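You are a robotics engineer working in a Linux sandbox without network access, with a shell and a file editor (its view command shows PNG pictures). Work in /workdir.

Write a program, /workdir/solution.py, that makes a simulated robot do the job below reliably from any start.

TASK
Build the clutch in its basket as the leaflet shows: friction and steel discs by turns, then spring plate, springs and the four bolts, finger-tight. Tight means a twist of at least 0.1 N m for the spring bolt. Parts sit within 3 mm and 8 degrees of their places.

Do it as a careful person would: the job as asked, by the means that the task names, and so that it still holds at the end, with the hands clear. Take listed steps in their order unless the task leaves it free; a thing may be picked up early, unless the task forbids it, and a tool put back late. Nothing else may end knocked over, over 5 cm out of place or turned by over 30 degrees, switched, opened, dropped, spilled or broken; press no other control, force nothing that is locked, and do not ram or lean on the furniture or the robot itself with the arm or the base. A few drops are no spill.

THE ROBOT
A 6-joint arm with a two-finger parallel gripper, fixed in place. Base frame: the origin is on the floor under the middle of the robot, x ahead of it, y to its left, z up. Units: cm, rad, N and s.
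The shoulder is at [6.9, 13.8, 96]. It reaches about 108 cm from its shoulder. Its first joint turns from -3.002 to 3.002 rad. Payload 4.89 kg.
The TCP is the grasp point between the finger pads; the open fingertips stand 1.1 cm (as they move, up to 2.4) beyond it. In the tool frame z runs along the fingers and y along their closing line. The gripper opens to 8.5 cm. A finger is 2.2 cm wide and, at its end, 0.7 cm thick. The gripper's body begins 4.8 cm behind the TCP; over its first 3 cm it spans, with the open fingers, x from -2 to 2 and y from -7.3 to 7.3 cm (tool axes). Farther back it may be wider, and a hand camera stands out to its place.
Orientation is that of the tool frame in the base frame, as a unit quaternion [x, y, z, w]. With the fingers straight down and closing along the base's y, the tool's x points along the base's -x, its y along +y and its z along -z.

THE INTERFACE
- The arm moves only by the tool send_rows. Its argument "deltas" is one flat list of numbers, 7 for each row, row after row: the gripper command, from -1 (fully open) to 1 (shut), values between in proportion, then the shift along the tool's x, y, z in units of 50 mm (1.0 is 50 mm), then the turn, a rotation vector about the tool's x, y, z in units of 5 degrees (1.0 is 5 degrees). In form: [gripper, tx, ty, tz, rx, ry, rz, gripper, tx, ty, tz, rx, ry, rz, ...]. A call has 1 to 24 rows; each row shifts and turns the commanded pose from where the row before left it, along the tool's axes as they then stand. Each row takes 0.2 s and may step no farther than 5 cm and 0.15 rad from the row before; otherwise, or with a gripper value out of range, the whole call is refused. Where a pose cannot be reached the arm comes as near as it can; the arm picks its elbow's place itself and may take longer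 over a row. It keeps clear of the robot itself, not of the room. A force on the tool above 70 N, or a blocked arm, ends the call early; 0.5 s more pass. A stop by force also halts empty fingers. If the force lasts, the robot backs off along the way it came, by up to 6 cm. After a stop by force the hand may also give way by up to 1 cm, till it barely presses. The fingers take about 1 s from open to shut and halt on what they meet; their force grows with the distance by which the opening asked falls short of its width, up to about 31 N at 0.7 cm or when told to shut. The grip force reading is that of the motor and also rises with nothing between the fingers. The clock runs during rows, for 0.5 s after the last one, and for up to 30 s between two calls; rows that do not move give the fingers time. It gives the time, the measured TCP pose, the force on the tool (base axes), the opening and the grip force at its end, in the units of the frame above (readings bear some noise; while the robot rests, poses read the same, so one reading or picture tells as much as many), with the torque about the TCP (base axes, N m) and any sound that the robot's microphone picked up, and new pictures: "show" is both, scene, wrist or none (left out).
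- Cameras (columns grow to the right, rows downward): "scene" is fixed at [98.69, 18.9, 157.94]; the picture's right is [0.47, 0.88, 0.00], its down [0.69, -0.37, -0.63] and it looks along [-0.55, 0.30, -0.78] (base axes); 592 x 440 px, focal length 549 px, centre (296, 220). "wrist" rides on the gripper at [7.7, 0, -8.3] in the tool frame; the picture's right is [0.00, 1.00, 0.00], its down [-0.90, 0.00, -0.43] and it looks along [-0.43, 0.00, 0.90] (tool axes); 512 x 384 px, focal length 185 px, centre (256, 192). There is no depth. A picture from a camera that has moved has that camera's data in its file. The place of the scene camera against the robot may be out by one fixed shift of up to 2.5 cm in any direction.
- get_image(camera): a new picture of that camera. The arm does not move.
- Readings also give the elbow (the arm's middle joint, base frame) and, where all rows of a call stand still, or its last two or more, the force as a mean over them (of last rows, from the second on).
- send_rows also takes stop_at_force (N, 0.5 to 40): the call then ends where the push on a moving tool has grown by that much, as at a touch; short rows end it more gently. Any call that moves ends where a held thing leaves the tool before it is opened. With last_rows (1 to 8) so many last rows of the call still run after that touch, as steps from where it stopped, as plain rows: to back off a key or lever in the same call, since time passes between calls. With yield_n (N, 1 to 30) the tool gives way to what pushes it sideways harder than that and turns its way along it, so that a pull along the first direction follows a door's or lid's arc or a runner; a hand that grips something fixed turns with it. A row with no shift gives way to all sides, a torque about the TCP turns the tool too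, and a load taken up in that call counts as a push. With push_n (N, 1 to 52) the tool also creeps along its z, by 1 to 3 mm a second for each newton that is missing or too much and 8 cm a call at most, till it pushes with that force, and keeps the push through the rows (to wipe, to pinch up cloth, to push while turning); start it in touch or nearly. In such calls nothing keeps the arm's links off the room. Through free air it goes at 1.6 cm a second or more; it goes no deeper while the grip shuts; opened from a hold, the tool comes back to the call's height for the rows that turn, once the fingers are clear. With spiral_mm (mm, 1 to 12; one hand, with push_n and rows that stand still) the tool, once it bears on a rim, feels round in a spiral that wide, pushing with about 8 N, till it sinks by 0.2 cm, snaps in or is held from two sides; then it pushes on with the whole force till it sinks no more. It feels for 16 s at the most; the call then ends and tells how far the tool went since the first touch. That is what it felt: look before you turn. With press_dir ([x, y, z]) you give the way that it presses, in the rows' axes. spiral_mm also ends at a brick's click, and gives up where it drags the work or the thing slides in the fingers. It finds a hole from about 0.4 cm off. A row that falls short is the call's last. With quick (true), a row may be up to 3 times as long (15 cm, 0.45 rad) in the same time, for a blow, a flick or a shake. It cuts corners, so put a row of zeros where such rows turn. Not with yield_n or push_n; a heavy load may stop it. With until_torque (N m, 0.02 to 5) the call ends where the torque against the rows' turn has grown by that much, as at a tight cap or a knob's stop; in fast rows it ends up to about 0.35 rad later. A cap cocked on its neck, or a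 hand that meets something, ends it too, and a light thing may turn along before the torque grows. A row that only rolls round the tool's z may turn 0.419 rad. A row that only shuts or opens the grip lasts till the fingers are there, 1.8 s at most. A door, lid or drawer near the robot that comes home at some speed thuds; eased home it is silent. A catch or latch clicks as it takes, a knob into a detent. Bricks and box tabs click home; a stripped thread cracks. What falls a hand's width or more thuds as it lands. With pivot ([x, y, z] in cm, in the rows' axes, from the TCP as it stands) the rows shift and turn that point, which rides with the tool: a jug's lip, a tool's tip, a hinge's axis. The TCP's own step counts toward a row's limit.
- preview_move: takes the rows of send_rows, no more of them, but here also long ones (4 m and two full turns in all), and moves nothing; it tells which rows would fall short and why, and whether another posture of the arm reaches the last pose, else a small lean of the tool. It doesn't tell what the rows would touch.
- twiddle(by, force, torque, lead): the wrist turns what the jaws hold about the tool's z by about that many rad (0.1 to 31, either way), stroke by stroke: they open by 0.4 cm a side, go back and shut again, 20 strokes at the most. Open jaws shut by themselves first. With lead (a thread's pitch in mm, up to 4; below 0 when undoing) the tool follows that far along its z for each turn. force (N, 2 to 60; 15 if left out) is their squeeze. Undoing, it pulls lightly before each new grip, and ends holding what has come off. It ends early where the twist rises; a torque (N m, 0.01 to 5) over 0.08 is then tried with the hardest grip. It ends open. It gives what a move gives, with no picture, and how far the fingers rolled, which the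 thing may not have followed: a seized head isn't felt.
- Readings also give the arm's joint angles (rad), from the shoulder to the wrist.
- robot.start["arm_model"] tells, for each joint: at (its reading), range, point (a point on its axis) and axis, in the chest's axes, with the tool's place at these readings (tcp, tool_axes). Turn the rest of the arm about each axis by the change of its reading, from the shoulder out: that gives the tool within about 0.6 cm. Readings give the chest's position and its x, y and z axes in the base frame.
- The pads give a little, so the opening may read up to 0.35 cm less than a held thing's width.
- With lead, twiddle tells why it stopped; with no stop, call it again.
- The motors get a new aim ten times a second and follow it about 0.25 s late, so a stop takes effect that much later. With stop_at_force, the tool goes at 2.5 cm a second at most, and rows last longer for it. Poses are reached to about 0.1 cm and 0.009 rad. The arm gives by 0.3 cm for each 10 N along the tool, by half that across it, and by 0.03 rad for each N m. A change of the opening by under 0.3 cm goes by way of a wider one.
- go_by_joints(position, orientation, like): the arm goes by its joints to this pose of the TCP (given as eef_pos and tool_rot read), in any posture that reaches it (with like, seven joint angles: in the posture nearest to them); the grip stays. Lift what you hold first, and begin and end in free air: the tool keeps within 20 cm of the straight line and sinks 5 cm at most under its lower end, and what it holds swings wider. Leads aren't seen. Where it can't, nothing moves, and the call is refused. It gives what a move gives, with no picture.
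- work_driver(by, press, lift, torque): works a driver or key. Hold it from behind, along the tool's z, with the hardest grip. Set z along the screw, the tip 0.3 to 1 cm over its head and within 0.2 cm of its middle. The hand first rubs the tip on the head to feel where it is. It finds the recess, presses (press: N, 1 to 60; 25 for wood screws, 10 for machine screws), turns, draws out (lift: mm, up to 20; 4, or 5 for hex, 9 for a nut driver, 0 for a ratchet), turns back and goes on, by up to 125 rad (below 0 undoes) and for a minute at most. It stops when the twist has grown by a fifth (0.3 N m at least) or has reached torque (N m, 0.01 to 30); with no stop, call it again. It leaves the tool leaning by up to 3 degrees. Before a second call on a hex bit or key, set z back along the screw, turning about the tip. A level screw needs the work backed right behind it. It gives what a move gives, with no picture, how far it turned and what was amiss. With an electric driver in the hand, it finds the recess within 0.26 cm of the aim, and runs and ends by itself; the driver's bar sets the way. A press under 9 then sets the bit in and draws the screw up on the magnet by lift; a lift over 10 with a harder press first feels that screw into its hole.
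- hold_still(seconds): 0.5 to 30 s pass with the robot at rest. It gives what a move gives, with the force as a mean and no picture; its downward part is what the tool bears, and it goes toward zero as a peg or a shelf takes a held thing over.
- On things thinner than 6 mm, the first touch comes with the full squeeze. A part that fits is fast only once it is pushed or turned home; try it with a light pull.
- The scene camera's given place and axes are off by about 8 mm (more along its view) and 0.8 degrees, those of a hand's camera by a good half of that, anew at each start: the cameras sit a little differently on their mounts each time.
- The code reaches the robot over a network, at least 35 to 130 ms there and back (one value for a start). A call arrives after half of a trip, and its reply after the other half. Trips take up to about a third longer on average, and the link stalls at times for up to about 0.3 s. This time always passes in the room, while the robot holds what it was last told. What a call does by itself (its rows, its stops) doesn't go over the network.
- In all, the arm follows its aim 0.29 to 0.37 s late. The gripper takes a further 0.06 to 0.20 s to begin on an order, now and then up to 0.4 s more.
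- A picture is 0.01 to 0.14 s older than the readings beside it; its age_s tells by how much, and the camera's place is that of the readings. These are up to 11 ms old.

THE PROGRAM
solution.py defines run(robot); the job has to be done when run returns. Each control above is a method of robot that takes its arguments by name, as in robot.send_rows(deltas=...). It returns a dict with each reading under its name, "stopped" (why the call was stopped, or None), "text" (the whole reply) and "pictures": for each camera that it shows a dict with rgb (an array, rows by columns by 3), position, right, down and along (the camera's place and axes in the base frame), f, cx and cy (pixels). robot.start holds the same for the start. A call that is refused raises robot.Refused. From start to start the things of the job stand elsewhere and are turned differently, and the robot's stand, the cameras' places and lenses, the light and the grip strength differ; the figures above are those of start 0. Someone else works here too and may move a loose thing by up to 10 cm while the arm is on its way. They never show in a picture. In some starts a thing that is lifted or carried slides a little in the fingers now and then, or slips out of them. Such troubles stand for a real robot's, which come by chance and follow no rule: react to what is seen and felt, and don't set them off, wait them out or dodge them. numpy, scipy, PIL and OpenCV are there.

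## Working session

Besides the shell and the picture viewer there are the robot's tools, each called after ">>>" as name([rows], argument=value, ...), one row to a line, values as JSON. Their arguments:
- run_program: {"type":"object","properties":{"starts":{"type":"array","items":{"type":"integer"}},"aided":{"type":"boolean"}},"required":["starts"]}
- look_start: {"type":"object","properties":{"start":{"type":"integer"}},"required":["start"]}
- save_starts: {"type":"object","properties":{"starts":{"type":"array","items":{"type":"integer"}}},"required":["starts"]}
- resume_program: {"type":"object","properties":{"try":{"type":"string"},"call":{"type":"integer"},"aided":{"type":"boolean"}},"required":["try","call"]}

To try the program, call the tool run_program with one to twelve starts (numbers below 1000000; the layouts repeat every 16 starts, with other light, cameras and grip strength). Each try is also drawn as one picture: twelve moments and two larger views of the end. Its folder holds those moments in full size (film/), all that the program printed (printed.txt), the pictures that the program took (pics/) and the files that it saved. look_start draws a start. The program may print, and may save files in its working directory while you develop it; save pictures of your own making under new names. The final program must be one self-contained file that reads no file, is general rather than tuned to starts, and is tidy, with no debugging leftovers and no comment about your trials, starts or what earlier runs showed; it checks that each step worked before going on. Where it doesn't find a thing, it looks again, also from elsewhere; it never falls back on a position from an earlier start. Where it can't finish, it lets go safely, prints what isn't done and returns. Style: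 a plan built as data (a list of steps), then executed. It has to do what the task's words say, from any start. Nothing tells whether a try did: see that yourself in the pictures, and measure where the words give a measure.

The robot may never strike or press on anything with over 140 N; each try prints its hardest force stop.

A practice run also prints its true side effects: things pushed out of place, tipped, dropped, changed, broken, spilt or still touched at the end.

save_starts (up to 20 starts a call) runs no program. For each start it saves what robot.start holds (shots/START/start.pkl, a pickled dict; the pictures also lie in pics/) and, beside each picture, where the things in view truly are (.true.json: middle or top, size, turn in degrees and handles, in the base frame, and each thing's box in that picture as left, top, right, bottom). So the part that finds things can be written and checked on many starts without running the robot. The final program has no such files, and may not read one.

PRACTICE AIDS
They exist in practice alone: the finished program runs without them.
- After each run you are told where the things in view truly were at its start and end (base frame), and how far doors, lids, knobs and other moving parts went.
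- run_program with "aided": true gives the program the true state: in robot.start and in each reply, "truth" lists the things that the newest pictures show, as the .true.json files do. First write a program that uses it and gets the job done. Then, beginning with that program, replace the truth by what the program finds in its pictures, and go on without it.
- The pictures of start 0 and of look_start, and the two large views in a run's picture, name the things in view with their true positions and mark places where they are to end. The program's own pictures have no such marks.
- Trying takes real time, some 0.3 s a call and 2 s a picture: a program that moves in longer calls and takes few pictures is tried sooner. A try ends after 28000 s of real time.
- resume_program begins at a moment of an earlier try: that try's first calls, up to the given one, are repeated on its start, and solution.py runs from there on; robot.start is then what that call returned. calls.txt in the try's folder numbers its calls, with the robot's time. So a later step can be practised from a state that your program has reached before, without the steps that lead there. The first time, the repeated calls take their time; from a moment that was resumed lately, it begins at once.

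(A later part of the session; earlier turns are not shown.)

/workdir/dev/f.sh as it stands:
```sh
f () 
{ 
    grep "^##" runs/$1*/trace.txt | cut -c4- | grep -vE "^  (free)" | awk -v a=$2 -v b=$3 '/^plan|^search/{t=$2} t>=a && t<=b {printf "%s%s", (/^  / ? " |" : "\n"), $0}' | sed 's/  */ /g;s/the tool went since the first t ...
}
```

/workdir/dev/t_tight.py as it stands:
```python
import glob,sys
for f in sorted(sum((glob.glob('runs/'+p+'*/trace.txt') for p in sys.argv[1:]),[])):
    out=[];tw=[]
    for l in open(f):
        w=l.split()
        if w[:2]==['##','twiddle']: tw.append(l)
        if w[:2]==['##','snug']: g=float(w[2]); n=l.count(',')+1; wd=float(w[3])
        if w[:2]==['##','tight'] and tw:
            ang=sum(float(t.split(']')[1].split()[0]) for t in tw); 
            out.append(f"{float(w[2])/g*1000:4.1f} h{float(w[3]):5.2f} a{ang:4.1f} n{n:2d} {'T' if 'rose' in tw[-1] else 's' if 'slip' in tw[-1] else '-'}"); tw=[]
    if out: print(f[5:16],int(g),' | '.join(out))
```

>>> run_program(starts=[96,97,98,99,100,101,102,103,104,105,106,107])

```text
start 96: the program ran to its end; ended at 1543 s after 474 calls; force stops 0; side effects: none; picture: runs/038_start96/film.png
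truly, at the start (base frame, cm): friction disc middle [24.8, 49.2, 75.5], turned 0.0 degrees; toothed steel disc middle [62.5, 47.8, 75.5], turned 10.0 degrees; friction disc middle [10.4, 49.1, 75.5], turned 22.0 degrees; toothed steel disc middle [76.8, 48.6, 75.5], turned 24.0 degrees; friction disc middle [24.7, 63.6, 75.5], turned 44.0 degrees; toothed steel disc middle [61.6, 62.1, 75.5], turned 38.0 degrees; friction disc middle [10.3, 63.5, 75.5], turned 66.0 degrees; spring plate middle [72.2, 65.7, 76.4], turned -76.0 degrees; clutch spring middle [28.8, 47.8, 76.9], turned 132.0 degrees; clutch spring middle [43.6, 52.1, 75.2], turned -164.0 degrees; clutch spring middle [45.3, 47.9, 77.1], turned 0.0 degrees; clutch spring middle [47.1, 52.1, 75.2], turned 164.0 degrees; spring bolt middle [36.1, 42.9, 75.8], turned 0.0 degrees; spring bolt middle [33.0, 38.6, 75.1], turned 26.0 degrees; spring bolt middle [45.3, 42.9, 75.8], turned 0.0 degrees; spring bolt middle [49.9, 42.9, 75.8], turned 0.0 degrees
truly, at the end (base frame, cm): friction disc middle [43.0, 63.0, 79.0], turned 180.0 degrees; spring plate middle [43.0, 62.9, 80.2], turned -90.0 degrees; clutch spring middle [41.2, 64.7, 80.9], turned 163.0 degrees; clutch spring middle [44.9, 61.1, 80.9], turned -117.0 degrees; clutch spring middle [44.9, 64.7, 80.9], turned -64.0 degrees; clutch spring middle [41.2, 61.1, 80.9], turned 143.0 degrees; spring bolt middle [41.2, 61.1, 82.1], turned -26.0 degrees; spring bolt middle [44.9, 61.1, 82.2], turned 15.0 degrees; spring bolt middle [44.9, 64.8, 82.2], turned 4.0 degrees; spring bolt middle [41.2, 64.8, 82.2], turned 4.0 degrees; clutch leaflet middle [49.1, 87.7, 87.3], turned -11.0 degrees; bolt holder middle [43.1, 45.5, 75.4], turned 0.0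 degrees; disc board middle [69.2, 55.4, 74.7], turned 3.0 degrees; disc board middle [17.6, 56.3, 74.7], turned 0.0 degrees
steel disc (layer 2): the arm was stopped: stopped in row 14: the held thing left the tool; the commanded pose is now the measured one
friction disc (layer 5): the arm was stopped: stopped in row 7: the held thing left the tool; the commanded pose is now the measured one
The clutch is built.

start 97: the program ran to its end; ended at 1425 s after 406 calls; force stops 0; side effects: none; picture: runs/038_start97/film.png
truly, at the start (base frame, cm): friction disc middle [44.8, 33.9, 75.5], turned -45.0 degrees; toothed steel disc middle [71.9, 4.9, 75.5], turned -36.0 degrees; friction disc middle [34.6, 44.1, 75.5], turned -23.0 degrees; toothed steel disc middle [82.5, -4.9, 75.5], turned -22.0 degrees; friction disc middle [55.0, 44.0, 75.5], turned -1.0 degrees; toothed steel disc middle [81.6, 15.5, 75.5], turned -8.0 degrees; friction disc middle [44.9, 54.2, 75.5], turned 21.0 degrees; spring plate middle [83.8, 6.6, 76.6], turned 97.0 degrees; clutch spring middle [58.3, 32.2, 75.2], turned -13.0 degrees; clutch spring middle [63.1, 25.1, 75.2], turned -11.0 degrees; clutch spring middle [65.8, 22.9, 75.2], turned 50.0 degrees; clutch spring middle [70.9, 23.4, 77.2], turned -115.0 degrees; spring bolt middle [47.5, 18.8, 75.1], turned 122.0 degrees; spring bolt middle [55.6, 19.2, 75.8], turned -45.0 degrees; spring bolt middle [54.3, 12.2, 75.1], turned 4.0 degrees; spring bolt middle [58.5, 10.0, 75.1], turned 175.0 degrees
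truly, at the end (base frame, cm): friction disc middle [71.5, 31.8, 79.0], turned -105.0 degrees; spring plate middle [71.4, 31.9, 80.2], turned 44.0 degrees; clutch spring middle [71.4, 29.1, 80.9], turned 40.0 degrees; clutch spring middle [68.8, 31.7, 80.9], turned -56.0 degrees; clutch spring middle [71.3, 34.4, 80.9], turned 106.0 degrees; clutch spring middle [74.0, 31.7, 80.9], turned 158.0 degrees; spring bolt middle [68.8, 31.8, 82.1], turned 33.0 degrees; spring bolt middle [74.0, 31.8, 82.2], turned -41.0 degrees; spring bolt middle [71.4, 29.2, 82.2], turned -127.0 degrees; spring bolt middle [71.4, 34.4, 82.2], turned 151.0 degrees; clutch leaflet middle [90.8, 46.5, 87.3], turned -44.0 degrees; bolt holder middle [59.0, 19.4, 75.4], turned -45.0 degrees; disc board middle [44.8, 44.1, 74.7], turned -45.0 degrees; disc board middle [82.0, 5.3, 74.7], turned -43.0 degrees
The clutch is built.

start 98: the program ran to its end; ended at 1598 s after 494 calls; force stops 0; side effects: none; picture: runs/038_start98/film.png
truly, at the start (base frame, cm): friction disc middle [56.1, 35.6, 75.5], turned -45.0 degrees; toothed steel disc middle [81.6, 8.7, 75.5], turned -37.0 degrees; friction disc middle [45.9, 45.7, 75.5], turned -23.0 degrees; toothed steel disc middle [91.9, -1.4, 75.5], turned -23.0 degrees; friction disc middle [66.2, 45.8, 75.5], turned -1.0 degrees; toothed steel disc middle [91.7, 19.0, 75.5], turned -10.0 degrees; friction disc middle [56.0, 55.9, 75.5], turned 21.0 degrees; spring plate middle [97.5, 17.5, 76.5], turned -44.0 degrees; clutch spring middle [66.6, 31.5, 75.2], turned 122.0 degrees; clutch spring middle [72.8, 27.2, 77.2], turned 87.0 degrees; clutch spring middle [71.4, 22.8, 75.2], turned -119.0 degrees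; clutch spring middle [76.4, 15.2, 75.2], turned 138.0 degrees; spring bolt middle [59.4, 22.5, 75.8], turned -45.0 degrees; spring bolt middle [57.3, 15.3, 75.1], turned -90.0 degrees; spring bolt middle [63.6, 11.4, 75.1], turned 67.0 degrees; spring bolt middle [67.5, 7.3, 75.1], turned -37.0 degrees
truly, at the end (base frame, cm): friction disc middle [78.5, 31.8, 79.0], turned -105.0 degrees; spring plate middle [78.5, 31.8, 80.2], turned -45.0 degrees; clutch spring middle [75.9, 31.8, 80.9], turned 111.0 degrees; clutch spring middle [81.0, 31.7, 80.9], turned 54.0 degrees; clutch spring middle [78.4, 29.2, 80.9], turned -90.0 degrees; spring bolt middle [81.1, 31.8, 82.2], turned -46.0 degrees; spring bolt middle [78.5, 29.2, 82.2], turned -76.0 degrees; spring bolt middle [78.5, 34.4, 82.2], turned 45.0 degrees; spring bolt middle [75.9, 31.8, 82.1], turned -16.0 degrees; clutch leaflet middle [96.9, 44.8, 87.3], turned -42.0 degrees; bolt holder middle [65.9, 19.6, 75.4], turned -45.0 degrees; disc board middle [91.8, 8.8, 74.7], turned -44.0 degrees; disc board middle [56.0, 45.8, 74.7], turned -45.0 degrees
bolt 2: the bolt does not enter its post
bolt 2: the arm was stopped: stopped in row 4: the held thing left the tool; the commanded pose is now the measured one
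The clutch is built.

start 99: the program ran to its end; ended at 1520 s after 447 calls; force stops 0; side effects: none; picture: runs/038_start99/film.png
truly, at the start (base frame, cm): friction disc middle [49.0, 36.5, 75.5], turned -48.0 degrees; toothed steel disc middle [77.0, 11.4, 75.5], turned -37.0 degrees; friction disc middle [39.2, 47.2, 75.5], turned -26.0 degrees; toothed steel disc middle [87.1, 1.6, 75.5], turned -31.0 degrees; friction disc middle [59.6, 46.2, 75.5], turned -4.0 degrees; toothed steel disc middle [86.9, 21.8, 75.5], turned -9.0 degrees; friction disc middle [49.9, 56.9, 75.5], turned 18.0 degrees; spring plate middle [96.1, 3.4, 76.3], turned 170.0 degrees; clutch spring middle [59.4, 29.6, 77.1], turned -45.0 degrees; clutch spring middle [63.9, 31.6, 75.2], turned 167.0 degrees; clutch spring middle [67.1, 21.3, 77.1], turned 47.0 degrees; clutch spring middle [75.7, 14.5, 76.8], turned 37.0 degrees; spring bolt middle [55.9, 26.0, 75.8], turned -45.0 degrees; spring bolt middle [59.1, 22.8, 75.8], turned -45.0 degrees; spring bolt middle [62.4, 19.5, 75.8], turned -45.0 degrees; spring bolt middle [70.5, 3.2, 75.1], turned -64.0 degrees
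truly, at the end (base frame, cm): friction disc middle [74.9, 35.3, 79.0], turned -105.0 degrees; friction disc middle [74.9, 35.3, 77.5], turned 75.0 degrees; spring plate middle [75.0, 35.4, 80.2], turned -135.0 degrees; clutch spring middle [72.3, 35.3, 80.9], turned -106.0 degrees; clutch spring middle [77.6, 35.3, 80.9], turned 121.0 degrees; clutch spring middle [74.9, 38.0, 80.9], turned 26.0 degrees; clutch spring middle [74.9, 32.8, 80.9], turned 80.0 degrees; spring bolt middle [72.4, 35.4, 82.1], turned -76.0 degrees; spring bolt middle [77.6, 35.4, 82.2], turned -43.0 degrees; spring bolt middle [75.0, 38.0, 82.2], turned -61.0 degrees; spring bolt middle [75.0, 32.8, 82.2], turned -106.0 degrees; bolt holder middle [62.6, 23.0, 75.4], turned -45.0 degrees; clutch leaflet middle [94.8, 47.3, 87.3], turned -32.0 degrees; disc board middle [87.1, 11.6, 74.7], turned -44.0 degrees; disc board middle [49.4, 46.7, 74.7], turned -48.0 degrees
bolt 4: the bolt is not where it was
The clutch is built.

start 100: the program ran to its end; ended at 1566 s after 431 calls; force stops 0; side effects: none; picture: runs/038_start100/film.png
truly, at the start (base frame, cm): friction disc middle [23.7, 56.0, 75.5], turned 3.0 degrees; toothed steel disc middle [61.4, 56.7, 75.5], turned 6.0 degrees; friction disc middle [9.4, 55.2, 75.5], turned 25.0 degrees; toothed steel disc middle [75.8, 56.5, 75.5], turned 20.0 degrees; friction disc middle [22.9, 70.4, 75.5], turned 47.0 degrees; toothed steel disc middle [61.6, 71.1, 75.5], turned 34.0 degrees; friction disc middle [8.5, 69.6, 75.5], turned 69.0 degrees; spring plate middle [76.2, 78.2, 76.4], turned -156.0 degrees; clutch spring middle [35.5, 63.4, 74.8], turned 1.0 degrees; clutch spring middle [38.1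, 64.2, 74.8], turned -180.0 degrees; clutch spring middle [48.7, 66.3, 77.2], turned -87.0 degrees; clutch spring middle [54.3, 65.4, 75.8], turned -49.0 degrees; spring bolt middle [35.9, 48.2, 75.1], turned -142.0 degrees; spring bolt middle [40.7, 54.1, 75.8], turned 1.0 degrees; spring bolt middle [45.3, 54.2, 75.8], turned 1.0 degrees; spring bolt middle [49.9, 54.3, 75.8], turned 1.0 degrees
truly, at the end (base frame, cm): friction disc middle [43.1, 72.9, 79.0], turned -60.0 degrees; spring plate middle [43.0, 73.0, 80.2], turned -90.0 degrees; clutch spring middle [44.8, 71.1, 80.9], turned 132.0 degrees; clutch spring middle [41.2, 71.1, 80.9], turned -101.0 degrees; clutch spring middle [44.8, 74.8, 80.9], turned -150.0 degrees; clutch spring middle [41.1, 74.8, 80.9], turned -10.0 degrees; spring bolt middle [41.2, 71.1, 82.1], turned 173.0 degrees; spring bolt middle [44.9, 74.8, 82.2], turned 0.0 degrees; spring bolt middle [44.9, 71.1, 82.2], turned 6.0 degrees; spring bolt middle [41.2, 74.8, 82.2], turned 3.0 degrees; clutch leaflet middle [34.6, 97.2, 87.3], turned -1.0 degrees; bolt holder middle [42.6, 56.8, 75.4], turned 0.0 degrees; disc board middle [68.7, 63.8, 74.7], turned -1.0 degrees; disc board middle [16.1, 62.8, 74.7], turned 3.0 degrees
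spring 3: the fingers met something above the spring
spring 3: the spring is not where it was
The clutch is built.

start 101: the program ran to its end; ended at 1695 s after 491 calls; force stops 0; side effects: none; picture: runs/038_start101/film.png
truly, at the start (base frame, cm): friction disc middle [23.8, 58.9, 75.5], turned -1.0 degrees; toothed steel disc middle [62.6, 58.2, 75.5], turned 7.0 degrees; friction disc middle [9.4, 59.1, 75.5], turned 21.0 degrees; toothed steel disc middle [76.9, 57.9, 75.5], turned 20.0 degrees; friction disc middle [24.0, 73.3, 75.5], turned 43.0 degrees; toothed steel disc middle [62.8, 72.7, 75.5], turned 29.0 degrees; friction disc middle [9.6, 73.5, 75.5], turned 65.0 degrees; spring plate middle [64.3, 63.0, 76.6], turned 17.0 degrees; clutch spring middle [26.9, 58.5, 76.6], turned -130.0 degrees; clutch spring middle [40.6, 60.4, 77.1], turned 7.0 degrees; clutch spring middle [47.5, 63.8, 77.1], turned -38.0 degrees; clutch spring middle [51.5, 60.6, 77.1], turned -39.0 degrees; spring bolt middle [37.3, 48.5, 75.1], turned -146.0 degrees; spring bolt middle [41.6, 52.6, 75.8], turned -44.0 degrees; spring bolt middle [43.7, 47.3, 75.1], turned -23.0 degrees; spring bolt middle [51.8, 49.3, 75.0], turned 140.0 degrees
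truly, at the end (base frame, cm): friction disc middle [43.0, 73.0, 79.0], turned -59.0 degrees; spring plate middle [43.0, 73.0, 80.2], turned -1.0 degrees; clutch spring middle [44.9, 71.2, 80.9], turned -83.0 degrees; clutch spring middle [41.2, 74.9, 80.9], turned 49.0 degrees; clutch spring middle [45.0, 74.9, 80.9], turned -79.0 degrees; clutch spring middle [41.1, 71.2, 80.9], turned -122.0 degrees; spring bolt middle [44.9, 74.8, 82.2], turned 128.0 degrees; spring bolt middle [44.9, 71.1, 82.2], turned -57.0 degrees; spring bolt middle [41.2, 74.8, 82.2], turned -32.0 degrees; spring bolt middle [41.2, 71.1, 82.1], turned 150.0 degrees; bolt holder middle [43.1, 57.0, 75.4], turned 13.0 degrees; clutch leaflet middle [29.8, 94.8, 87.3], turned 0.0 degrees; disc board middle [69.8, 65.2, 74.7], turned -1.0 degrees; disc board middle [16.7, 66.2, 74.7], turned -1.0 degrees
steel disc (layer 6): the arm was stopped: stopped in row 11: the held thing left the tool; the commanded pose is now the measured one
bolt 1: the bolt is not where it was
The clutch is built.

start 102: the program ran to its end; ended at 1753 s after 519 calls; force stops 0; side effects: none; picture: runs/038_start102/film.png
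truly, at the start (base frame, cm): friction disc middle [18.1, 64.7, 75.5], turned -1.0 degrees; toothed steel disc middle [57.6, 64.2, 75.5], turned 5.0 degrees; friction disc middle [3.7, 65.0, 75.5], turned 21.0 degrees; toothed steel disc middle [72.0, 63.6, 75.5], turned 19.0 degrees; friction disc middle [18.4, 79.1, 75.5], turned 43.0 degrees; toothed steel disc middle [58.2, 78.6, 75.5], turned 33.0 degrees; friction disc middle [4.0, 79.4, 75.5], turned 65.0 degrees; spring plate middle [68.7, 82.8, 76.3], turned 74.0 degrees; clutch spring middle [32.3, 66.4, 75.2], turned 110.0 degrees; clutch spring middle [35.7, 62.9, 77.1], turned 0.0 degrees; clutch spring middle [43.2, 67.9, 75.2], turned -57.0 degrees; clutch spring middle [44.9, 59.5, 77.1], turned -24.0 degrees; spring bolt middle [29.6, 54.0, 75.1], turned 119.0 degrees; spring bolt middle [35.7, 57.9, 75.8], turned 0.0 degrees; spring bolt middle [36.2, 52.2, 75.1], turned 166.0 degrees; spring bolt middle [47.9, 53.1, 75.1], turned 2.0 degrees
truly, at the end (base frame, cm): friction disc middle [38.1, 77.9, 78.0], turned 0.0 degrees; friction disc middle [38.0, 77.9, 79.0], turned -60.0 degrees; spring plate middle [38.0, 78.0, 80.2], turned 90.0 degrees; clutch spring middle [36.1, 79.8, 80.9], turned 146.0 degrees; clutch spring middle [36.1, 76.2, 80.9], turned -43.0 degrees; clutch spring middle [39.8, 79.8, 80.9], turned -97.0 degrees; clutch spring middle [39.9, 76.2, 80.9], turned 5.0 degrees; spring bolt middle [39.8, 76.2, 82.2], turned -64.0 degrees; spring bolt middle [39.8, 79.8, 82.2], turned -8.0 degrees; spring bolt middle [36.2, 79.8, 82.2], turned 123.0 degrees; spring bolt middle [36.2, 76.2, 82.1], turned -34.0 degrees; bolt holder middle [37.7, 60.4, 75.4], turned 0.0 degrees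; clutch leaflet middle [30.4, 102.7, 87.3], turned -3.0 degrees; disc board middle [65.1, 71.1, 74.7], turned -2.0 degrees; disc board middle [11.0, 72.0, 74.7], turned -1.0 degrees
bolt 2: the bolt is not where it was
bolt 4: the fingers have lost the bolt's head
bolt 4: the arm was stopped: stopped in row 4: the arm was blocked; the commanded pose is now the measured one
bolt 4: the arm was stopped: stopped in row 15: the held thing left the tool; the commanded pose is now the measured one
The clutch is built.

start 103: the program ran to its end; ended at 1470 s after 419 calls; force stops 0; side effects: none; picture: runs/038_start103/film.png
truly, at the start (base frame, cm): friction disc middle [18.1, 61.1, 75.5], turned 1.0 degrees; toothed steel disc middle [57.7, 61.1, 75.5], turned 10.0 degrees; friction disc middle [3.7, 60.8, 75.5], turned 23.0 degrees; toothed steel disc middle [72.1, 61.9, 75.5], turned 24.0 degrees; friction disc middle [17.8, 75.5, 75.5], turned 45.0 degrees; toothed steel disc middle [56.9, 75.5, 75.5], turned 38.0 degrees; friction disc middle [3.4, 75.2, 75.5], turned 67.0 degrees; spring plate middle [65.3, 73.6, 76.6], turned -14.0 degrees; clutch spring middle [22.0, 59.4, 76.9], turned 6.0 degrees; clutch spring middle [38.3, 68.0, 75.2], turned -94.0 degrees; clutch spring middle [41.9, 69.0, 74.8], turned 178.0 degrees; clutch spring middle [48.1, 71.4, 74.8], turned -93.0 degrees; spring bolt middle [31.1, 52.3, 75.1], turned 126.0 degrees; spring bolt middle [35.7, 57.9, 75.8], turned 0.0 degrees; spring bolt middle [35.5, 53.6, 75.1], turned -46.0 degrees; spring bolt middle [44.9, 57.9, 75.8], turned 0.0 degrees
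truly, at the end (base frame, cm): friction disc middle [38.1, 77.9, 79.0], turned -180.0 degrees; spring plate middle [38.0, 78.0, 80.2], turned 0.0 degrees; clutch spring middle [36.1, 79.8, 80.9], turned 62.0 degrees; clutch spring middle [39.9, 79.7, 80.9], turned -140.0 degrees; clutch spring middle [36.2, 76.1, 80.9], turned -97.0 degrees; clutch spring middle [39.8, 76.1, 80.9], turned 135.0 degrees; spring bolt middle [39.9, 76.1, 82.2], turned 63.0 degrees; spring bolt middle [39.9, 79.8, 82.2], turned 6.0 degrees; spring bolt middle [36.2, 76.1, 82.1], turned -66.0 degrees; spring bolt middle [36.2, 79.8, 82.2], turned -7.0 degrees; clutch leaflet middle [45.5, 99.1, 87.3], turned 5.0 degrees; bolt holder middle [38.1, 60.5, 75.4], turned 0.0 degrees; disc board middle [64.5, 68.7, 74.7], turned 3.0 degrees; disc board middle [10.7, 68.1, 74.7], turned 1.0 degrees
The clutch is built.

start 104: the program ran to its end; ended at 1373 s after 360 calls; force stops 0; side effects: none; picture: runs/038_start104/film.png
truly, at the start (base frame, cm): friction disc middle [19.5, 48.3, 75.5], turned -2.0 degrees; toothed steel disc middle [58.1, 48.6, 75.5], turned 8.0 degrees; friction disc middle [5.1, 48.7, 75.5], turned 20.0 degrees; toothed steel disc middle [72.5, 48.8, 75.5], turned 22.0 degrees; friction disc middle [19.9, 62.7, 75.5], turned 42.0 degrees; toothed steel disc middle [57.9, 63.0, 75.5], turned 36.0 degrees; friction disc middle [5.5, 63.1, 75.5], turned 64.0 degrees; spring plate middle [75.0, 65.3, 76.4], turned -91.0 degrees; clutch spring middle [24.6, 53.3, 75.8], turned 24.0 degrees; clutch spring middle [33.3, 56.8, 77.2], turned -145.0 degrees; clutch spring middle [40.3, 53.9, 74.8], turned 179.0 degrees; clutch spring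 middle [51.6, 56.2, 75.8], turned -96.0 degrees; spring bolt middle [32.7, 41.8, 75.8], turned -1.0 degrees; spring bolt middle [37.3, 41.7, 75.8], turned -1.0 degrees; spring bolt middle [41.9, 41.6, 75.8], turned -1.0 degrees; spring bolt middle [46.5, 41.5, 75.8], turned -1.0 degrees
truly, at the end (base frame, cm): friction disc middle [38.1, 63.0, 79.0], turned -60.0 degrees; spring plate middle [38.0, 63.0, 80.2], turned -90.0 degrees; clutch spring middle [36.2, 61.1, 80.9], turned -18.0 degrees; clutch spring middle [39.9, 64.7, 80.9], turned -157.0 degrees; clutch spring middle [39.9, 61.2, 80.9], turned -121.0 degrees; clutch spring middle [36.2, 64.9, 80.9], turned -46.0 degrees; spring bolt middle [36.2, 61.2, 82.1], turned -34.0 degrees; spring bolt middle [39.8, 64.8, 82.2], turned -8.0 degrees; spring bolt middle [36.2, 64.8, 82.2], turned 3.0 degrees; spring bolt middle [39.8, 61.2, 82.2], turned -57.0 degrees; clutch leaflet middle [35.8, 86.0, 87.3], turned -11.0 degrees; bolt holder middle [39.8, 44.3, 75.4], turned -1.0 degrees; disc board middle [65.2, 55.9, 74.7], turned 1.0 degrees; disc board middle [12.5, 55.7, 74.7], turned -2.0 degrees
The clutch is built.

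start 105: the program ran to its end; ended at 1279 s after 341 calls; force stops 0; side effects: none; picture: runs/038_start105/film.png
truly, at the start (base frame, cm): friction disc middle [17.4, 54.9, 75.5], turned -1.0 degrees; toothed steel disc middle [58.1, 53.6, 75.5], turned 10.0 degrees; friction disc middle [3.0, 55.2, 75.5], turned 21.0 degrees; toothed steel disc middle [72.5, 54.4, 75.5], turned 24.0 degrees; friction disc middle [17.7, 69.3, 75.5], turned 43.0 degrees; toothed steel disc middle [56.7, 67.8, 75.5], turned 42.0 degrees; friction disc middle [3.3, 69.6, 75.5], turned 65.0 degrees; spring plate middle [62.8, 68.3, 76.5], turned -81.0 degrees; clutch spring middle [32.1, 56.4, 75.2], turned -33.0 degrees; clutch spring middle [35.7, 52.9, 77.1], turned 0.0 degrees; clutch spring middle [40.8, 58.8, 75.2], turned -8.0 degrees; clutch spring middle [52.1, 59.1, 75.8], turned -71.0 degrees; spring bolt middle [33.5, 43.5, 75.1], turned -46.0 degrees; spring bolt middle [35.7, 47.9, 75.8], turned 0.0 degrees; spring bolt middle [40.3, 47.9, 75.8], turned 0.0 degrees; spring bolt middle [46.4, 43.5, 75.1], turned 29.0 degrees
truly, at the end (base frame, cm): friction disc middle [38.1, 68.0, 79.0], turned -60.0 degrees; spring plate middle [38.0, 68.0, 80.2], turned -90.0 degrees; clutch spring middle [39.8, 66.1, 80.9], turned 16.0 degrees; clutch spring middle [36.1, 69.8, 80.9], turned 38.0 degrees; clutch spring middle [39.8, 69.7, 80.9], turned -50.0 degrees; clutch spring middle [36.1, 66.1, 80.9], turned -125.0 degrees; spring bolt middle [36.2, 66.2, 82.1], turned -67.0 degrees; spring bolt middle [39.8, 69.8, 82.2], turned -4.0 degrees; spring bolt middle [36.2, 69.8, 82.2], turned -61.0 degrees; spring bolt middle [39.8, 66.2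, 82.2], turned 30.0 degrees; clutch leaflet middle [44.1, 91.7, 87.3], turned 9.0 degrees; bolt holder middle [37.9, 50.5, 75.4], turned 0.0 degrees; disc board middle [64.9, 61.2, 74.7], turned 3.0 degrees; disc board middle [10.3, 62.2, 74.7], turned -1.0 degrees
spring 2: the fingers met something above the spring
The clutch is built.

start 106: the program ran to its end; ended at 1446 s after 400 calls; force stops 0; side effects: none; picture: runs/038_start106/film.png
truly, at the start (base frame, cm): friction disc middle [24.1, 54.2, 75.5], turned 0.0 degrees; toothed steel disc middle [62.6, 60.7, 75.5], turned 6.0 degrees; friction disc middle [9.7, 54.2, 75.5], turned 22.0 degrees; toothed steel disc middle [77.0, 60.4, 75.5], turned 20.0 degrees; friction disc middle [24.1, 68.6, 75.5], turned 44.0 degrees; toothed steel disc middle [62.9, 75.1, 75.5], turned 34.0 degrees; friction disc middle [9.7, 68.6, 75.5], turned 66.0 degrees; spring plate middle [71.1, 75.7, 76.6], turned 78.0 degrees; clutch spring middle [27.4, 54.1, 76.8], turned 21.0 degrees; clutch spring middle [39.4, 63.2, 75.2], turned -151.0 degrees; clutch spring middle [48.0, 64.3, 75.2], turned 87.0 degrees; clutch spring middle [53.9, 60.4, 74.8], turned 87.0 degrees; spring bolt middle [36.6, 46.6, 75.1], turned -14.0 degrees; spring bolt middle [40.7, 52.9, 75.8], turned 0.0 degrees; spring bolt middle [44.7, 48.0, 75.1], turned 165.0 degrees; spring bolt middle [56.2, 50.1, 75.1], turned -76.0 degrees
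truly, at the end (base frame, cm): friction disc middle [43.0, 73.0, 79.0], turned -60.0 degrees; spring plate middle [43.0, 73.0, 80.2], turned 90.0 degrees; clutch spring middle [41.2, 71.3, 80.9], turned -67.0 degrees; clutch spring middle [41.2, 74.9, 80.9], turned -110.0 degrees; clutch spring middle [44.9, 74.8, 80.9], turned 45.0 degrees; clutch spring middle [44.9, 71.2, 80.9], turned -154.0 degrees; spring bolt middle [44.8, 71.2, 82.2], turned -39.0 degrees; spring bolt middle [44.8, 74.8, 82.2], turned 7.0 degrees; spring bolt middle [41.2, 74.8, 82.2], turned 123.0 degrees; spring bolt middle [41.2, 71.2, 82.1], turned -89.0 degrees; clutch leaflet middle [32.2, 93.5, 87.3], turned 3.0 degrees; bolt holder middle [43.0, 55.5, 75.4], turned 0.0 degrees; disc board middle [70.0, 67.7, 74.7], turned -1.0 degrees; disc board middle [16.9, 61.4, 74.7], turned 0.0 degrees
The clutch is built.

start 107: the program ran to its end; ended at 1479 s after 423 calls; force stops 0; side effects: none; picture: runs/038_start107/film.png
truly, at the start (base frame, cm): friction disc middle [14.7, 56.5, 75.5], turned 3.0 degrees; toothed steel disc middle [51.8, 56.3, 75.5], turned 5.0 degrees; friction disc middle [0.4, 55.7, 75.5], turned 25.0 degrees; toothed steel disc middle [66.2, 55.7, 75.5], turned 18.0 degrees; friction disc middle [14.0, 70.8, 75.5], turned 47.0 degrees; toothed steel disc middle [52.4, 70.6, 75.5], turned 33.0 degrees; friction disc middle [-0.4, 70.1, 75.5], turned 69.0 degrees; spring plate middle [66.5, 64.9, 76.6], turned -137.0 degrees; clutch spring middle [27.0, 63.5, 75.2], turned -21.0 degrees; clutch spring middle [30.7, 57.9, 77.1], turned 0.0 degrees; clutch spring middle [33.6, 62.7, 75.2], turned -16.0 degrees; clutch spring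 middle [49.3, 57.0, 76.6], turned 29.0 degrees; spring bolt middle [26.1, 52.9, 75.8], turned 0.0 degrees; spring bolt middle [30.7, 52.9, 75.8], turned 0.0 degrees; spring bolt middle [35.3, 52.9, 75.8], turned 0.0 degrees; spring bolt middle [41.4, 46.7, 75.1], turned 139.0 degrees
truly, at the end (base frame, cm): friction disc middle [33.0, 73.0, 79.0], turned -60.0 degrees; spring plate middle [33.1, 73.0, 80.2], turned -90.0 degrees; clutch spring middle [31.1, 74.8, 80.9], turned 22.0 degrees; clutch spring middle [31.1, 71.2, 80.9], turned -43.0 degrees; clutch spring middle [34.9, 74.8, 80.9], turned -56.0 degrees; clutch spring middle [34.8, 71.1, 80.9], turned 75.0 degrees; spring bolt middle [31.2, 71.1, 82.1], turned 32.0 degrees; spring bolt middle [31.2, 74.8, 82.2], turned 2.0 degrees; spring bolt middle [34.9, 74.8, 82.2], turned 6.0 degrees; spring bolt middle [34.9, 71.1, 82.2], turned 136.0 degrees; clutch leaflet middle [42.6, 96.2, 87.3], turned -9.0 degrees; bolt holder middle [32.8, 55.5, 75.4], turned 0.0 degrees; disc board middle [59.3, 63.2, 74.7], turned -2.0 degrees; disc board middle [7.2, 63.3, 74.7], turned 3.0 degrees
steel disc (layer 4): the arm was stopped: stopped in row 2: the held thing left the tool; the commanded pose is now the measured one
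steel disc (layer 4): the arm was stopped: stopped in row 11: the held thing left the tool; the commanded pose is now the measured one
The clutch is built.
```

```bash
cd /workdir; python3 dev/t_tight.py 038; grep -h "tight" runs/038_*/trace.txt | awk '{print $3}' | sort -n | head -12 | tr '\n' ' '; . dev/f.sh; f 038_start98 350 1300 700; echo; echo; f 038_start102 1200 1800 900
```

```text
038_start10 31  8.7 h 0.10 a38.2 n 2 T |  7.2 h 0.07 a38.2 n 2 T |  8.9 h-0.02 a37.9 n 2 T |  8.9 h 0.09 a40.0 n 5 -
038_start10 32  7.2 h 0.09 a39.1 n 2 T |  8.0 h 0.09 a38.9 n 2 T |  9.7 h-0.01 a36.9 n 2 T |  5.7 h 0.11 a38.2 n 3 T
038_start10 41  5.2 h 0.15 a37.8 n 1 T |  5.4 h 0.13 a38.0 n 1 T |  5.5 h 0.05 a37.8 n 2 T |  5.9 h 0.15 a40.1 n 1 T
038_start10 35  6.6 h 0.16 a40.0 n 2 - |  8.2 h 0.16 a38.8 n 1 T |  6.7 h 0.03 a37.3 n 2 T |  6.4 h 0.15 a39.2 n 2 T
038_start10 38  6.3 h 0.17 a37.0 n 1 T |  6.0 h 0.11 a38.2 n 1 T |  5.8 h 0.02 a38.6 n 2 T |  5.4 h 0.14 a38.2 n 1 T
038_start10 36  9.2 h 0.04 a38.2 n 2 T |  5.5 h 0.07 a38.8 n 1 T |  6.8 h-0.06 a37.9 n 2 T |  6.3 h 0.06 a37.0 n 1 T
038_start10 28  8.0 h 0.11 a40.0 n 2 - |  9.2 h 0.10 a38.2 n12 T |  8.4 h-0.01 a37.0 n 2 T |  8.0 h 0.12 a40.0 n 2 -
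038_start10 28  9.4 h 0.06 a38.0 n11 T |  8.2 h 0.05 a38.0 n12 T |  9.1 h-0.05 a36.8 n 2 T |  8.0 h 0.06 a40.0 n 2 -
038_start96 23  8.7 h 0.03 a40.0 n 7 - |  9.5 h 0.02 a40.0 n 5 - |  7.8 h-0.08 a40.0 n15 - |  8.9 h 0.03 a40.0 n 3 -
038_start97 34  7.1 h 0.19 a38.1 n 2 T |  8.3 h 0.15 a37.7 n 2 T |  5.4 h 0.08 a37.9 n 3 T |  7.2 h 0.18 a38.5 n 2 T
038_start98 27  8.6 h 0.11 a38.0 n13 T |  8.1 h 0.11 a37.7 n13 T |  7.8 h-0.01 a36.8 n 2 T |  7.6 h 0.12 a37.7 n13 T
038_start99 20  8.7 h 0.14 a40.0 n 8 - |  9.0 h 0.13 a39.3 n14 T |  8.4 h 0.02 a38.4 n12 T |  8.5 h 0.15 a40.0 n23 -
0.165 0.17 0.17 0.18 0.18 0.185 0.19 0.195 0.205 0.205 0.205 0.21 
plan 365.8 plate [ 18.7 -14.1 1.9] basket 1.9 w 2.2 | refit plate [-0.05 -0.01 0. ] tilt 0 0.0 share 0.88 0.97
plan 370.9 plate [ 18.7 -14.2 1.9] basket 1.9 w 2.2 | took [ 0.03 -0.15 -0.03] 2.21 | in hand [ 0.06 -0.07 -0.01] [-0.4 -0.5 -0.2] 0.79 2.21 | lowered 0.86 [-0.6, 3.5, -2.7] | press {} [] | lowered 0.02 [-3.2, 2.7, -1.3] | looks 1.0 97 | stack -0.05
plan 402.0 spring [-0.7 -7.3 3.2] basket 1.3 w 1.65 | refit spring [ 0.03 0.04 -0. ] tilt 0 0.0 share 0.72 0.97
plan 409.9 spring [-0.7 -7.3 3.2] basket 1.4 w 1.65 | took [0.06 0.08 0.04] 1.69 | in hand [-0.04 -0. -0. ] [ 0. 0. -0.] 0.94 1.69 | lowered 0.94 [3.5, 2.6, -1.6] | press {} [] | lowered 0.43 [4.9, 2.6, 2.5] | press {'sp': 3} [': [0.06, -0.04, -0.06]'] | lowered -0.13 [3.7, 3.4, 0.9] | looks 1.0 97
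plan 454.9 spring [ 1.4 -11.4 1.2] basket 1.0 w 1.65 | refit spring [ 0. 0.02 -0. ] tilt 0 0.0 share 0.67 0.81
plan 463.5 spring [ 1.4 -11.4 1.2] basket 1.2 w 1.65 | took [-0.04 0.1 -0.01] 1.69 | in hand [-0.08 0. -0. ] [-0. 0. -0.] 0.46 1.69 | lowered 2.5 [0.5, -0.5, 0.9] | press {} [] | lowered 2.5 [-2.1, -0.5, 8.2] | press {'sp': 3} [': [0.16, 0.09, -2.5]'] | lowered -0.0 [-1.5, -0.6, 2.0] | looks 1.0 97
plan 491.8 spring [-8.2 -8.6 1.3] basket 0.1 w 1.65 | refit spring [0.01 0.03 0. ] tilt 0 0.0 share 0.83 1.01
plan 500.7 spring [-8.2 -8.6 1.3] basket 0.1 w 1.65 | took [-0.01 -0.01 -0.06] 1.64 | in hand [ 0. -0. 0.] [ 0. -0. 0.] 0.89 1.64 | lowered -0.0 [0.4, -1.4, 0.3] | looks 1.0 97
plan 527.5 spring [ 10.3 -13.2 1.3] basket 0.5 w 1.65 | refit spring [ 0.02 -0.06 -0. ] tilt 0 0.0 share 0.74 0.89
plan 536.1 spring [ 10.3 -13.2 1.2] basket 0.3 w 1.65 | took [ 0. 0.01 -0.11] 1.6 | in hand [-0.1 0. -0. ] [-0. 0. 0.] 0.64 1.6 | lowered 2.48 [-0.1, -0.1, 0.4] | press {} [] | lowered 2.35 [3.8, 2.1, 6.3] | press {'sp': 3} [': [0.16, 0.1, -2.33]'] | lowered 0.04 [0.5, -0.1, 0.4] | looks 1.0 97
plan 568.2 bolt [ -6.9 -20. 1.9] basket 0.2 w 1.33 | refit bolt [-0.02 0.02 0.01] tilt 0 0.0 share 0.81 1.0
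plan 576.6 bolt [ -6.9 -20. 1.9] basket 0.1 w 1.33 | took [-0.04 0.03 0.04] 1.37 | in hand [ 0.01 -0. -0. ] [0. 0. 0.] 0.6 1.37 | lowered 0.39 [0.1, -0.3, -0.8] | press {} [] | lowered 0.0 [0.4, -3.3, 1.6] | tw 656.9 [81.02, 31.8, 85.61] 18.85 7 | tw 718.5 [81.05, 31.84, 85.14] 15.708 6 | tw 760.5 [81.1, 31.85, 85.06] 3.473 5 TQ | snug 27.4 1.28 [0.08, 0.15, 0.16, 0.12, 0.07, 0.04, 0.0, -0.02, -0.08, -0.07, 0.05, 0.19, 0.24] | tight 0.235 0.11 | looks 1.0 97
plan 790.0 bolt [ 3.9 -25. 1.2] basket 0.0 w 1.33 | refit bolt [ 0. 0.03 -0. ] tilt 0 0.0 share 0.88 1.05
plan 800.0 bolt [ 3.9 -25. 1.2] basket 0.0 w 1.33 | took [ 0. 0.04 -0.03] 1.2 | in hand [0.02 0. 0. ] [ 0. 0. -0.] 0.54 1.2 | lowered 0.7 [-0.1, 0.7, 0.8] | press {} [] | lowered 0.69 [-0.6, -0.3, 6.5] | press {'sp': 3} [': [-0.19, -0.25, -0.49]'] | lowered 0.22 [0.3, -0.6, 0.5] | press {} [] | lowered 0.22 [-1.4, -0.2, 7.2] | press {'sp': 5} [': [0.02, 0.02, -0.01]'] | lowered 0.2 [-0.7, 0.2, 1.5] | press {} []
trouble: the bolt does not enter its post
trouble: the arm was stopped: stopped in row 4: the held thing left the tool; the commanded pose is now the measured one | looks 1.0 97 | stands 0.72 | tw 917.5 [78.46, 34.44, 85.45] 18.85 7 | tw 977.4 [78.5, 34.41, 85.22] 15.708 6 | tw 1018.2 [78.48, 34.41, 85.15] 3.159 5 TQ | snug 27.8 1.3 [0.1, 0.15, 0.1, 0.07, 0.04, 0.04, 0.02, -0.02, -0.05, -0.06, -0.01, 0.13, 0.22] | tight 0.225 0.11
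plan 1047.2 bolt [ 9.6 -25.1 1.2] basket 0.0 w 1.33 | refit bolt [-0.04 0.03 -0. ] tilt 0 0.0 share 0.86 1.07
plan 1056.7 bolt [ 9.6 -25.1 1.2] basket 0.0 w 1.33 | took [-0.1 -0.01 -0.06] 1.18 | in hand [-0.01 -0. 0. ] [-0. 0. 0.] 0.79 1.18 | lowered -0.08 [0.9, 0.2, 1.6] | tw 1142.6 [75.9, 31.84, 85.26] 18.85 7 | tw 1202.7 [75.92, 31.81, 84.98] 15.708 6 | tw 1227.2 [75.92, 31.83, 84.96] 2.251 3 TQ | snug 27.5 1.24 [0.1, 0.22] | tight 0.215 -0.01 | looks 1.0 97
plan 1247.0 bolt [ -3.3 -26.6 1.1] rest 32.7 w 1.9 lean 0 51 tilt 129 [] | refit bolt [-0.02 0.02 -0. ] tilt 180 180.0 share 0.88 1.06
plan 1259.5 bolt [ -3.4 -26.6 1.1] rest 32.7 w 1.9 lean 0 51 tilt 129 [] | took [0.04 0.1 0. ] 1.9 | in hand [0.05 0. 0. ] [-0. 0. 0.] 0.66 1.9
plan 1288.5 bolt [-18.5 -16. 1.6] rest 22.7 w 1.9 lean 50 6 tilt 54 [] | refit bolt [ 0.06 -0.67 0. ] tilt 110 110.0 share 0.71 0.91



plan 1202.4 bolt [-15.3 -23.1 0.8] basket 5.6 w 1.33 lean 60 0 tilt 0 [] | refit bolt [-0. -0.02 -0.01] tilt 60 60.2 share 0.83 1.0
plan 1219.9 bolt [-15.3 -23.1 0.8] basket 5.9 w 1.33 lean 60 0 tilt 0 [] | took [ 0.14 -0.03 0.03] 1.19 | in hand [0. 0. 0.] [0. 0. 0.] 0.22 1.19 | lowered 0.59 [-0.2, 0.6, 1.1] | press {} [] | lowered 0.57 [0.1, -0.2, 5.2] | press {'sp': 3} [': [0.1, -0.62, -0.96]'] | lowered -0.4 [-0.2, 0.4, 1.6] | tw 1284.9 [39.45, 75.49, 84.88] 3.316 2 the grip shut on nothing
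trouble: the fingers have lost the bolt's head | looks 0.0 97
search 1319.7 {'friction': 0, 'steel': 0, 'plate': 0, 'spring': 0, 'bolt': 1} [('bolt', array([-0.2, -4.3, 6.7]), 110)]
plan 1319.7 bolt [-0.2 -4.3 6.7] rest 24.3 w 1.9 lean 15 51 tilt 54 [] | refit bolt [-0.01 -0.01 0.01] tilt 110 110.0 share 0.74 0.89
plan 1330.0 bolt [-0.3 -4.3 6.7] rest 23.9 w 1.9 lean 15 51 tilt 54 [] | took [-0.03 0.06 -0.01] 1.9
trouble: the arm was stopped: stopped in row 4: the arm was blocked; the commanded pose is now the measured one | looks 0.0 97
search 1379.8 {'friction': 0, 'steel': 0, 'plate': 0, 'spring': 0, 'bolt': 1} []
plan 1379.8 bolt [-19.4 -1. 1.6] rest 23.9 w 1.9 lean 50 6 tilt 54 [] | refit bolt [0.02 0.29 0.01] tilt 110 110.0 share 0.52 0.51
plan 1395.6 bolt [-19.4 -0.8 1.6] rest 22.9 w 1.9 lean 50 6 tilt 54 [] | took [-0.03 0.02 0.04] 1.93 | in hand [-0.12 0. -0.2 ] [-0. 0. 0.] 0.38 1.93
plan 1422.7 bolt [-19.7 -1.2 1.4] hole 14.8 w 1.9 lean 0 60 tilt 0 [] | refit bolt [-0.73 -0.13 0.2 ] tilt 60 110.0 share 0.78 0.94
plan 1438.5 bolt [-20.4 -1.3 1.6] rest 22.8 w 1.9 lean 50 6 tilt 54 [] | took [ 0.04 -0.05 -0.01] 1.87
trouble: the arm was stopped: stopped in row 15: the held thing left the tool; the commanded pose is now the measured one | looks 0.0 97
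search 1500.6 {'friction': 0, 'steel': 0, 'plate': 0, 'spring': 0, 'bolt': 1} []
plan 1500.6 bolt [-29.6 -7.6 1.4] hole 20.1 w 1.9 lean 13 60 tilt 0 [] | refit bolt [0.13 0.02 0. ] tilt 60 60.2 share 0.8 0.95
plan 1513.2 bolt [-29.5 -7.5 1.4] hole 19.6 w 1.9 lean 13 60 tilt 0 [] | took [-0.03 0.06 0.02] 1.88 | in hand [-0.07 -0. -0.12] [ 0. -0. 0.] 0.58 1.88 | lowered -0.2 [0.6, 0.5, -0.4]
plan 1543.5 bolt [ -7.1 -20.1 1.9] basket 0.2 w 1.33 | refit bolt [ 0.01 -0.08 0.01] tilt 0 0.0 share 0.85 1.06
plan 1554.0 bolt [ -7.1 -20.1 1.9] basket 0.1 w 1.33 | took [-0.04 0.02 -0.03] 1.37 | in hand [-0.05 -0. 0. ] [ 0. 0. -0.] 0.44 1.37 | lowered 0.53 [-0.2, 1.1, 0.0] | press {} [] | lowered 0.52 [-0.3, 0.1, 6.0] | press {'sp': 3} [': [0.3, 0.2, -0.47]'] | lowered 0.05 [0.5, 0.2, 0.4] | tw 1642.5 [39.83, 76.11, 85.38] 18.85 7 | tw 1704.3 [39.82, 76.22, 85.15] 15.708 6 | tw 1731.1 [39.9, 76.17, 85.0] 2.251 3 TQ | snug 41.6 1.27 [0.24] | tight 0.245 0.15 | looks 1.0 97
```

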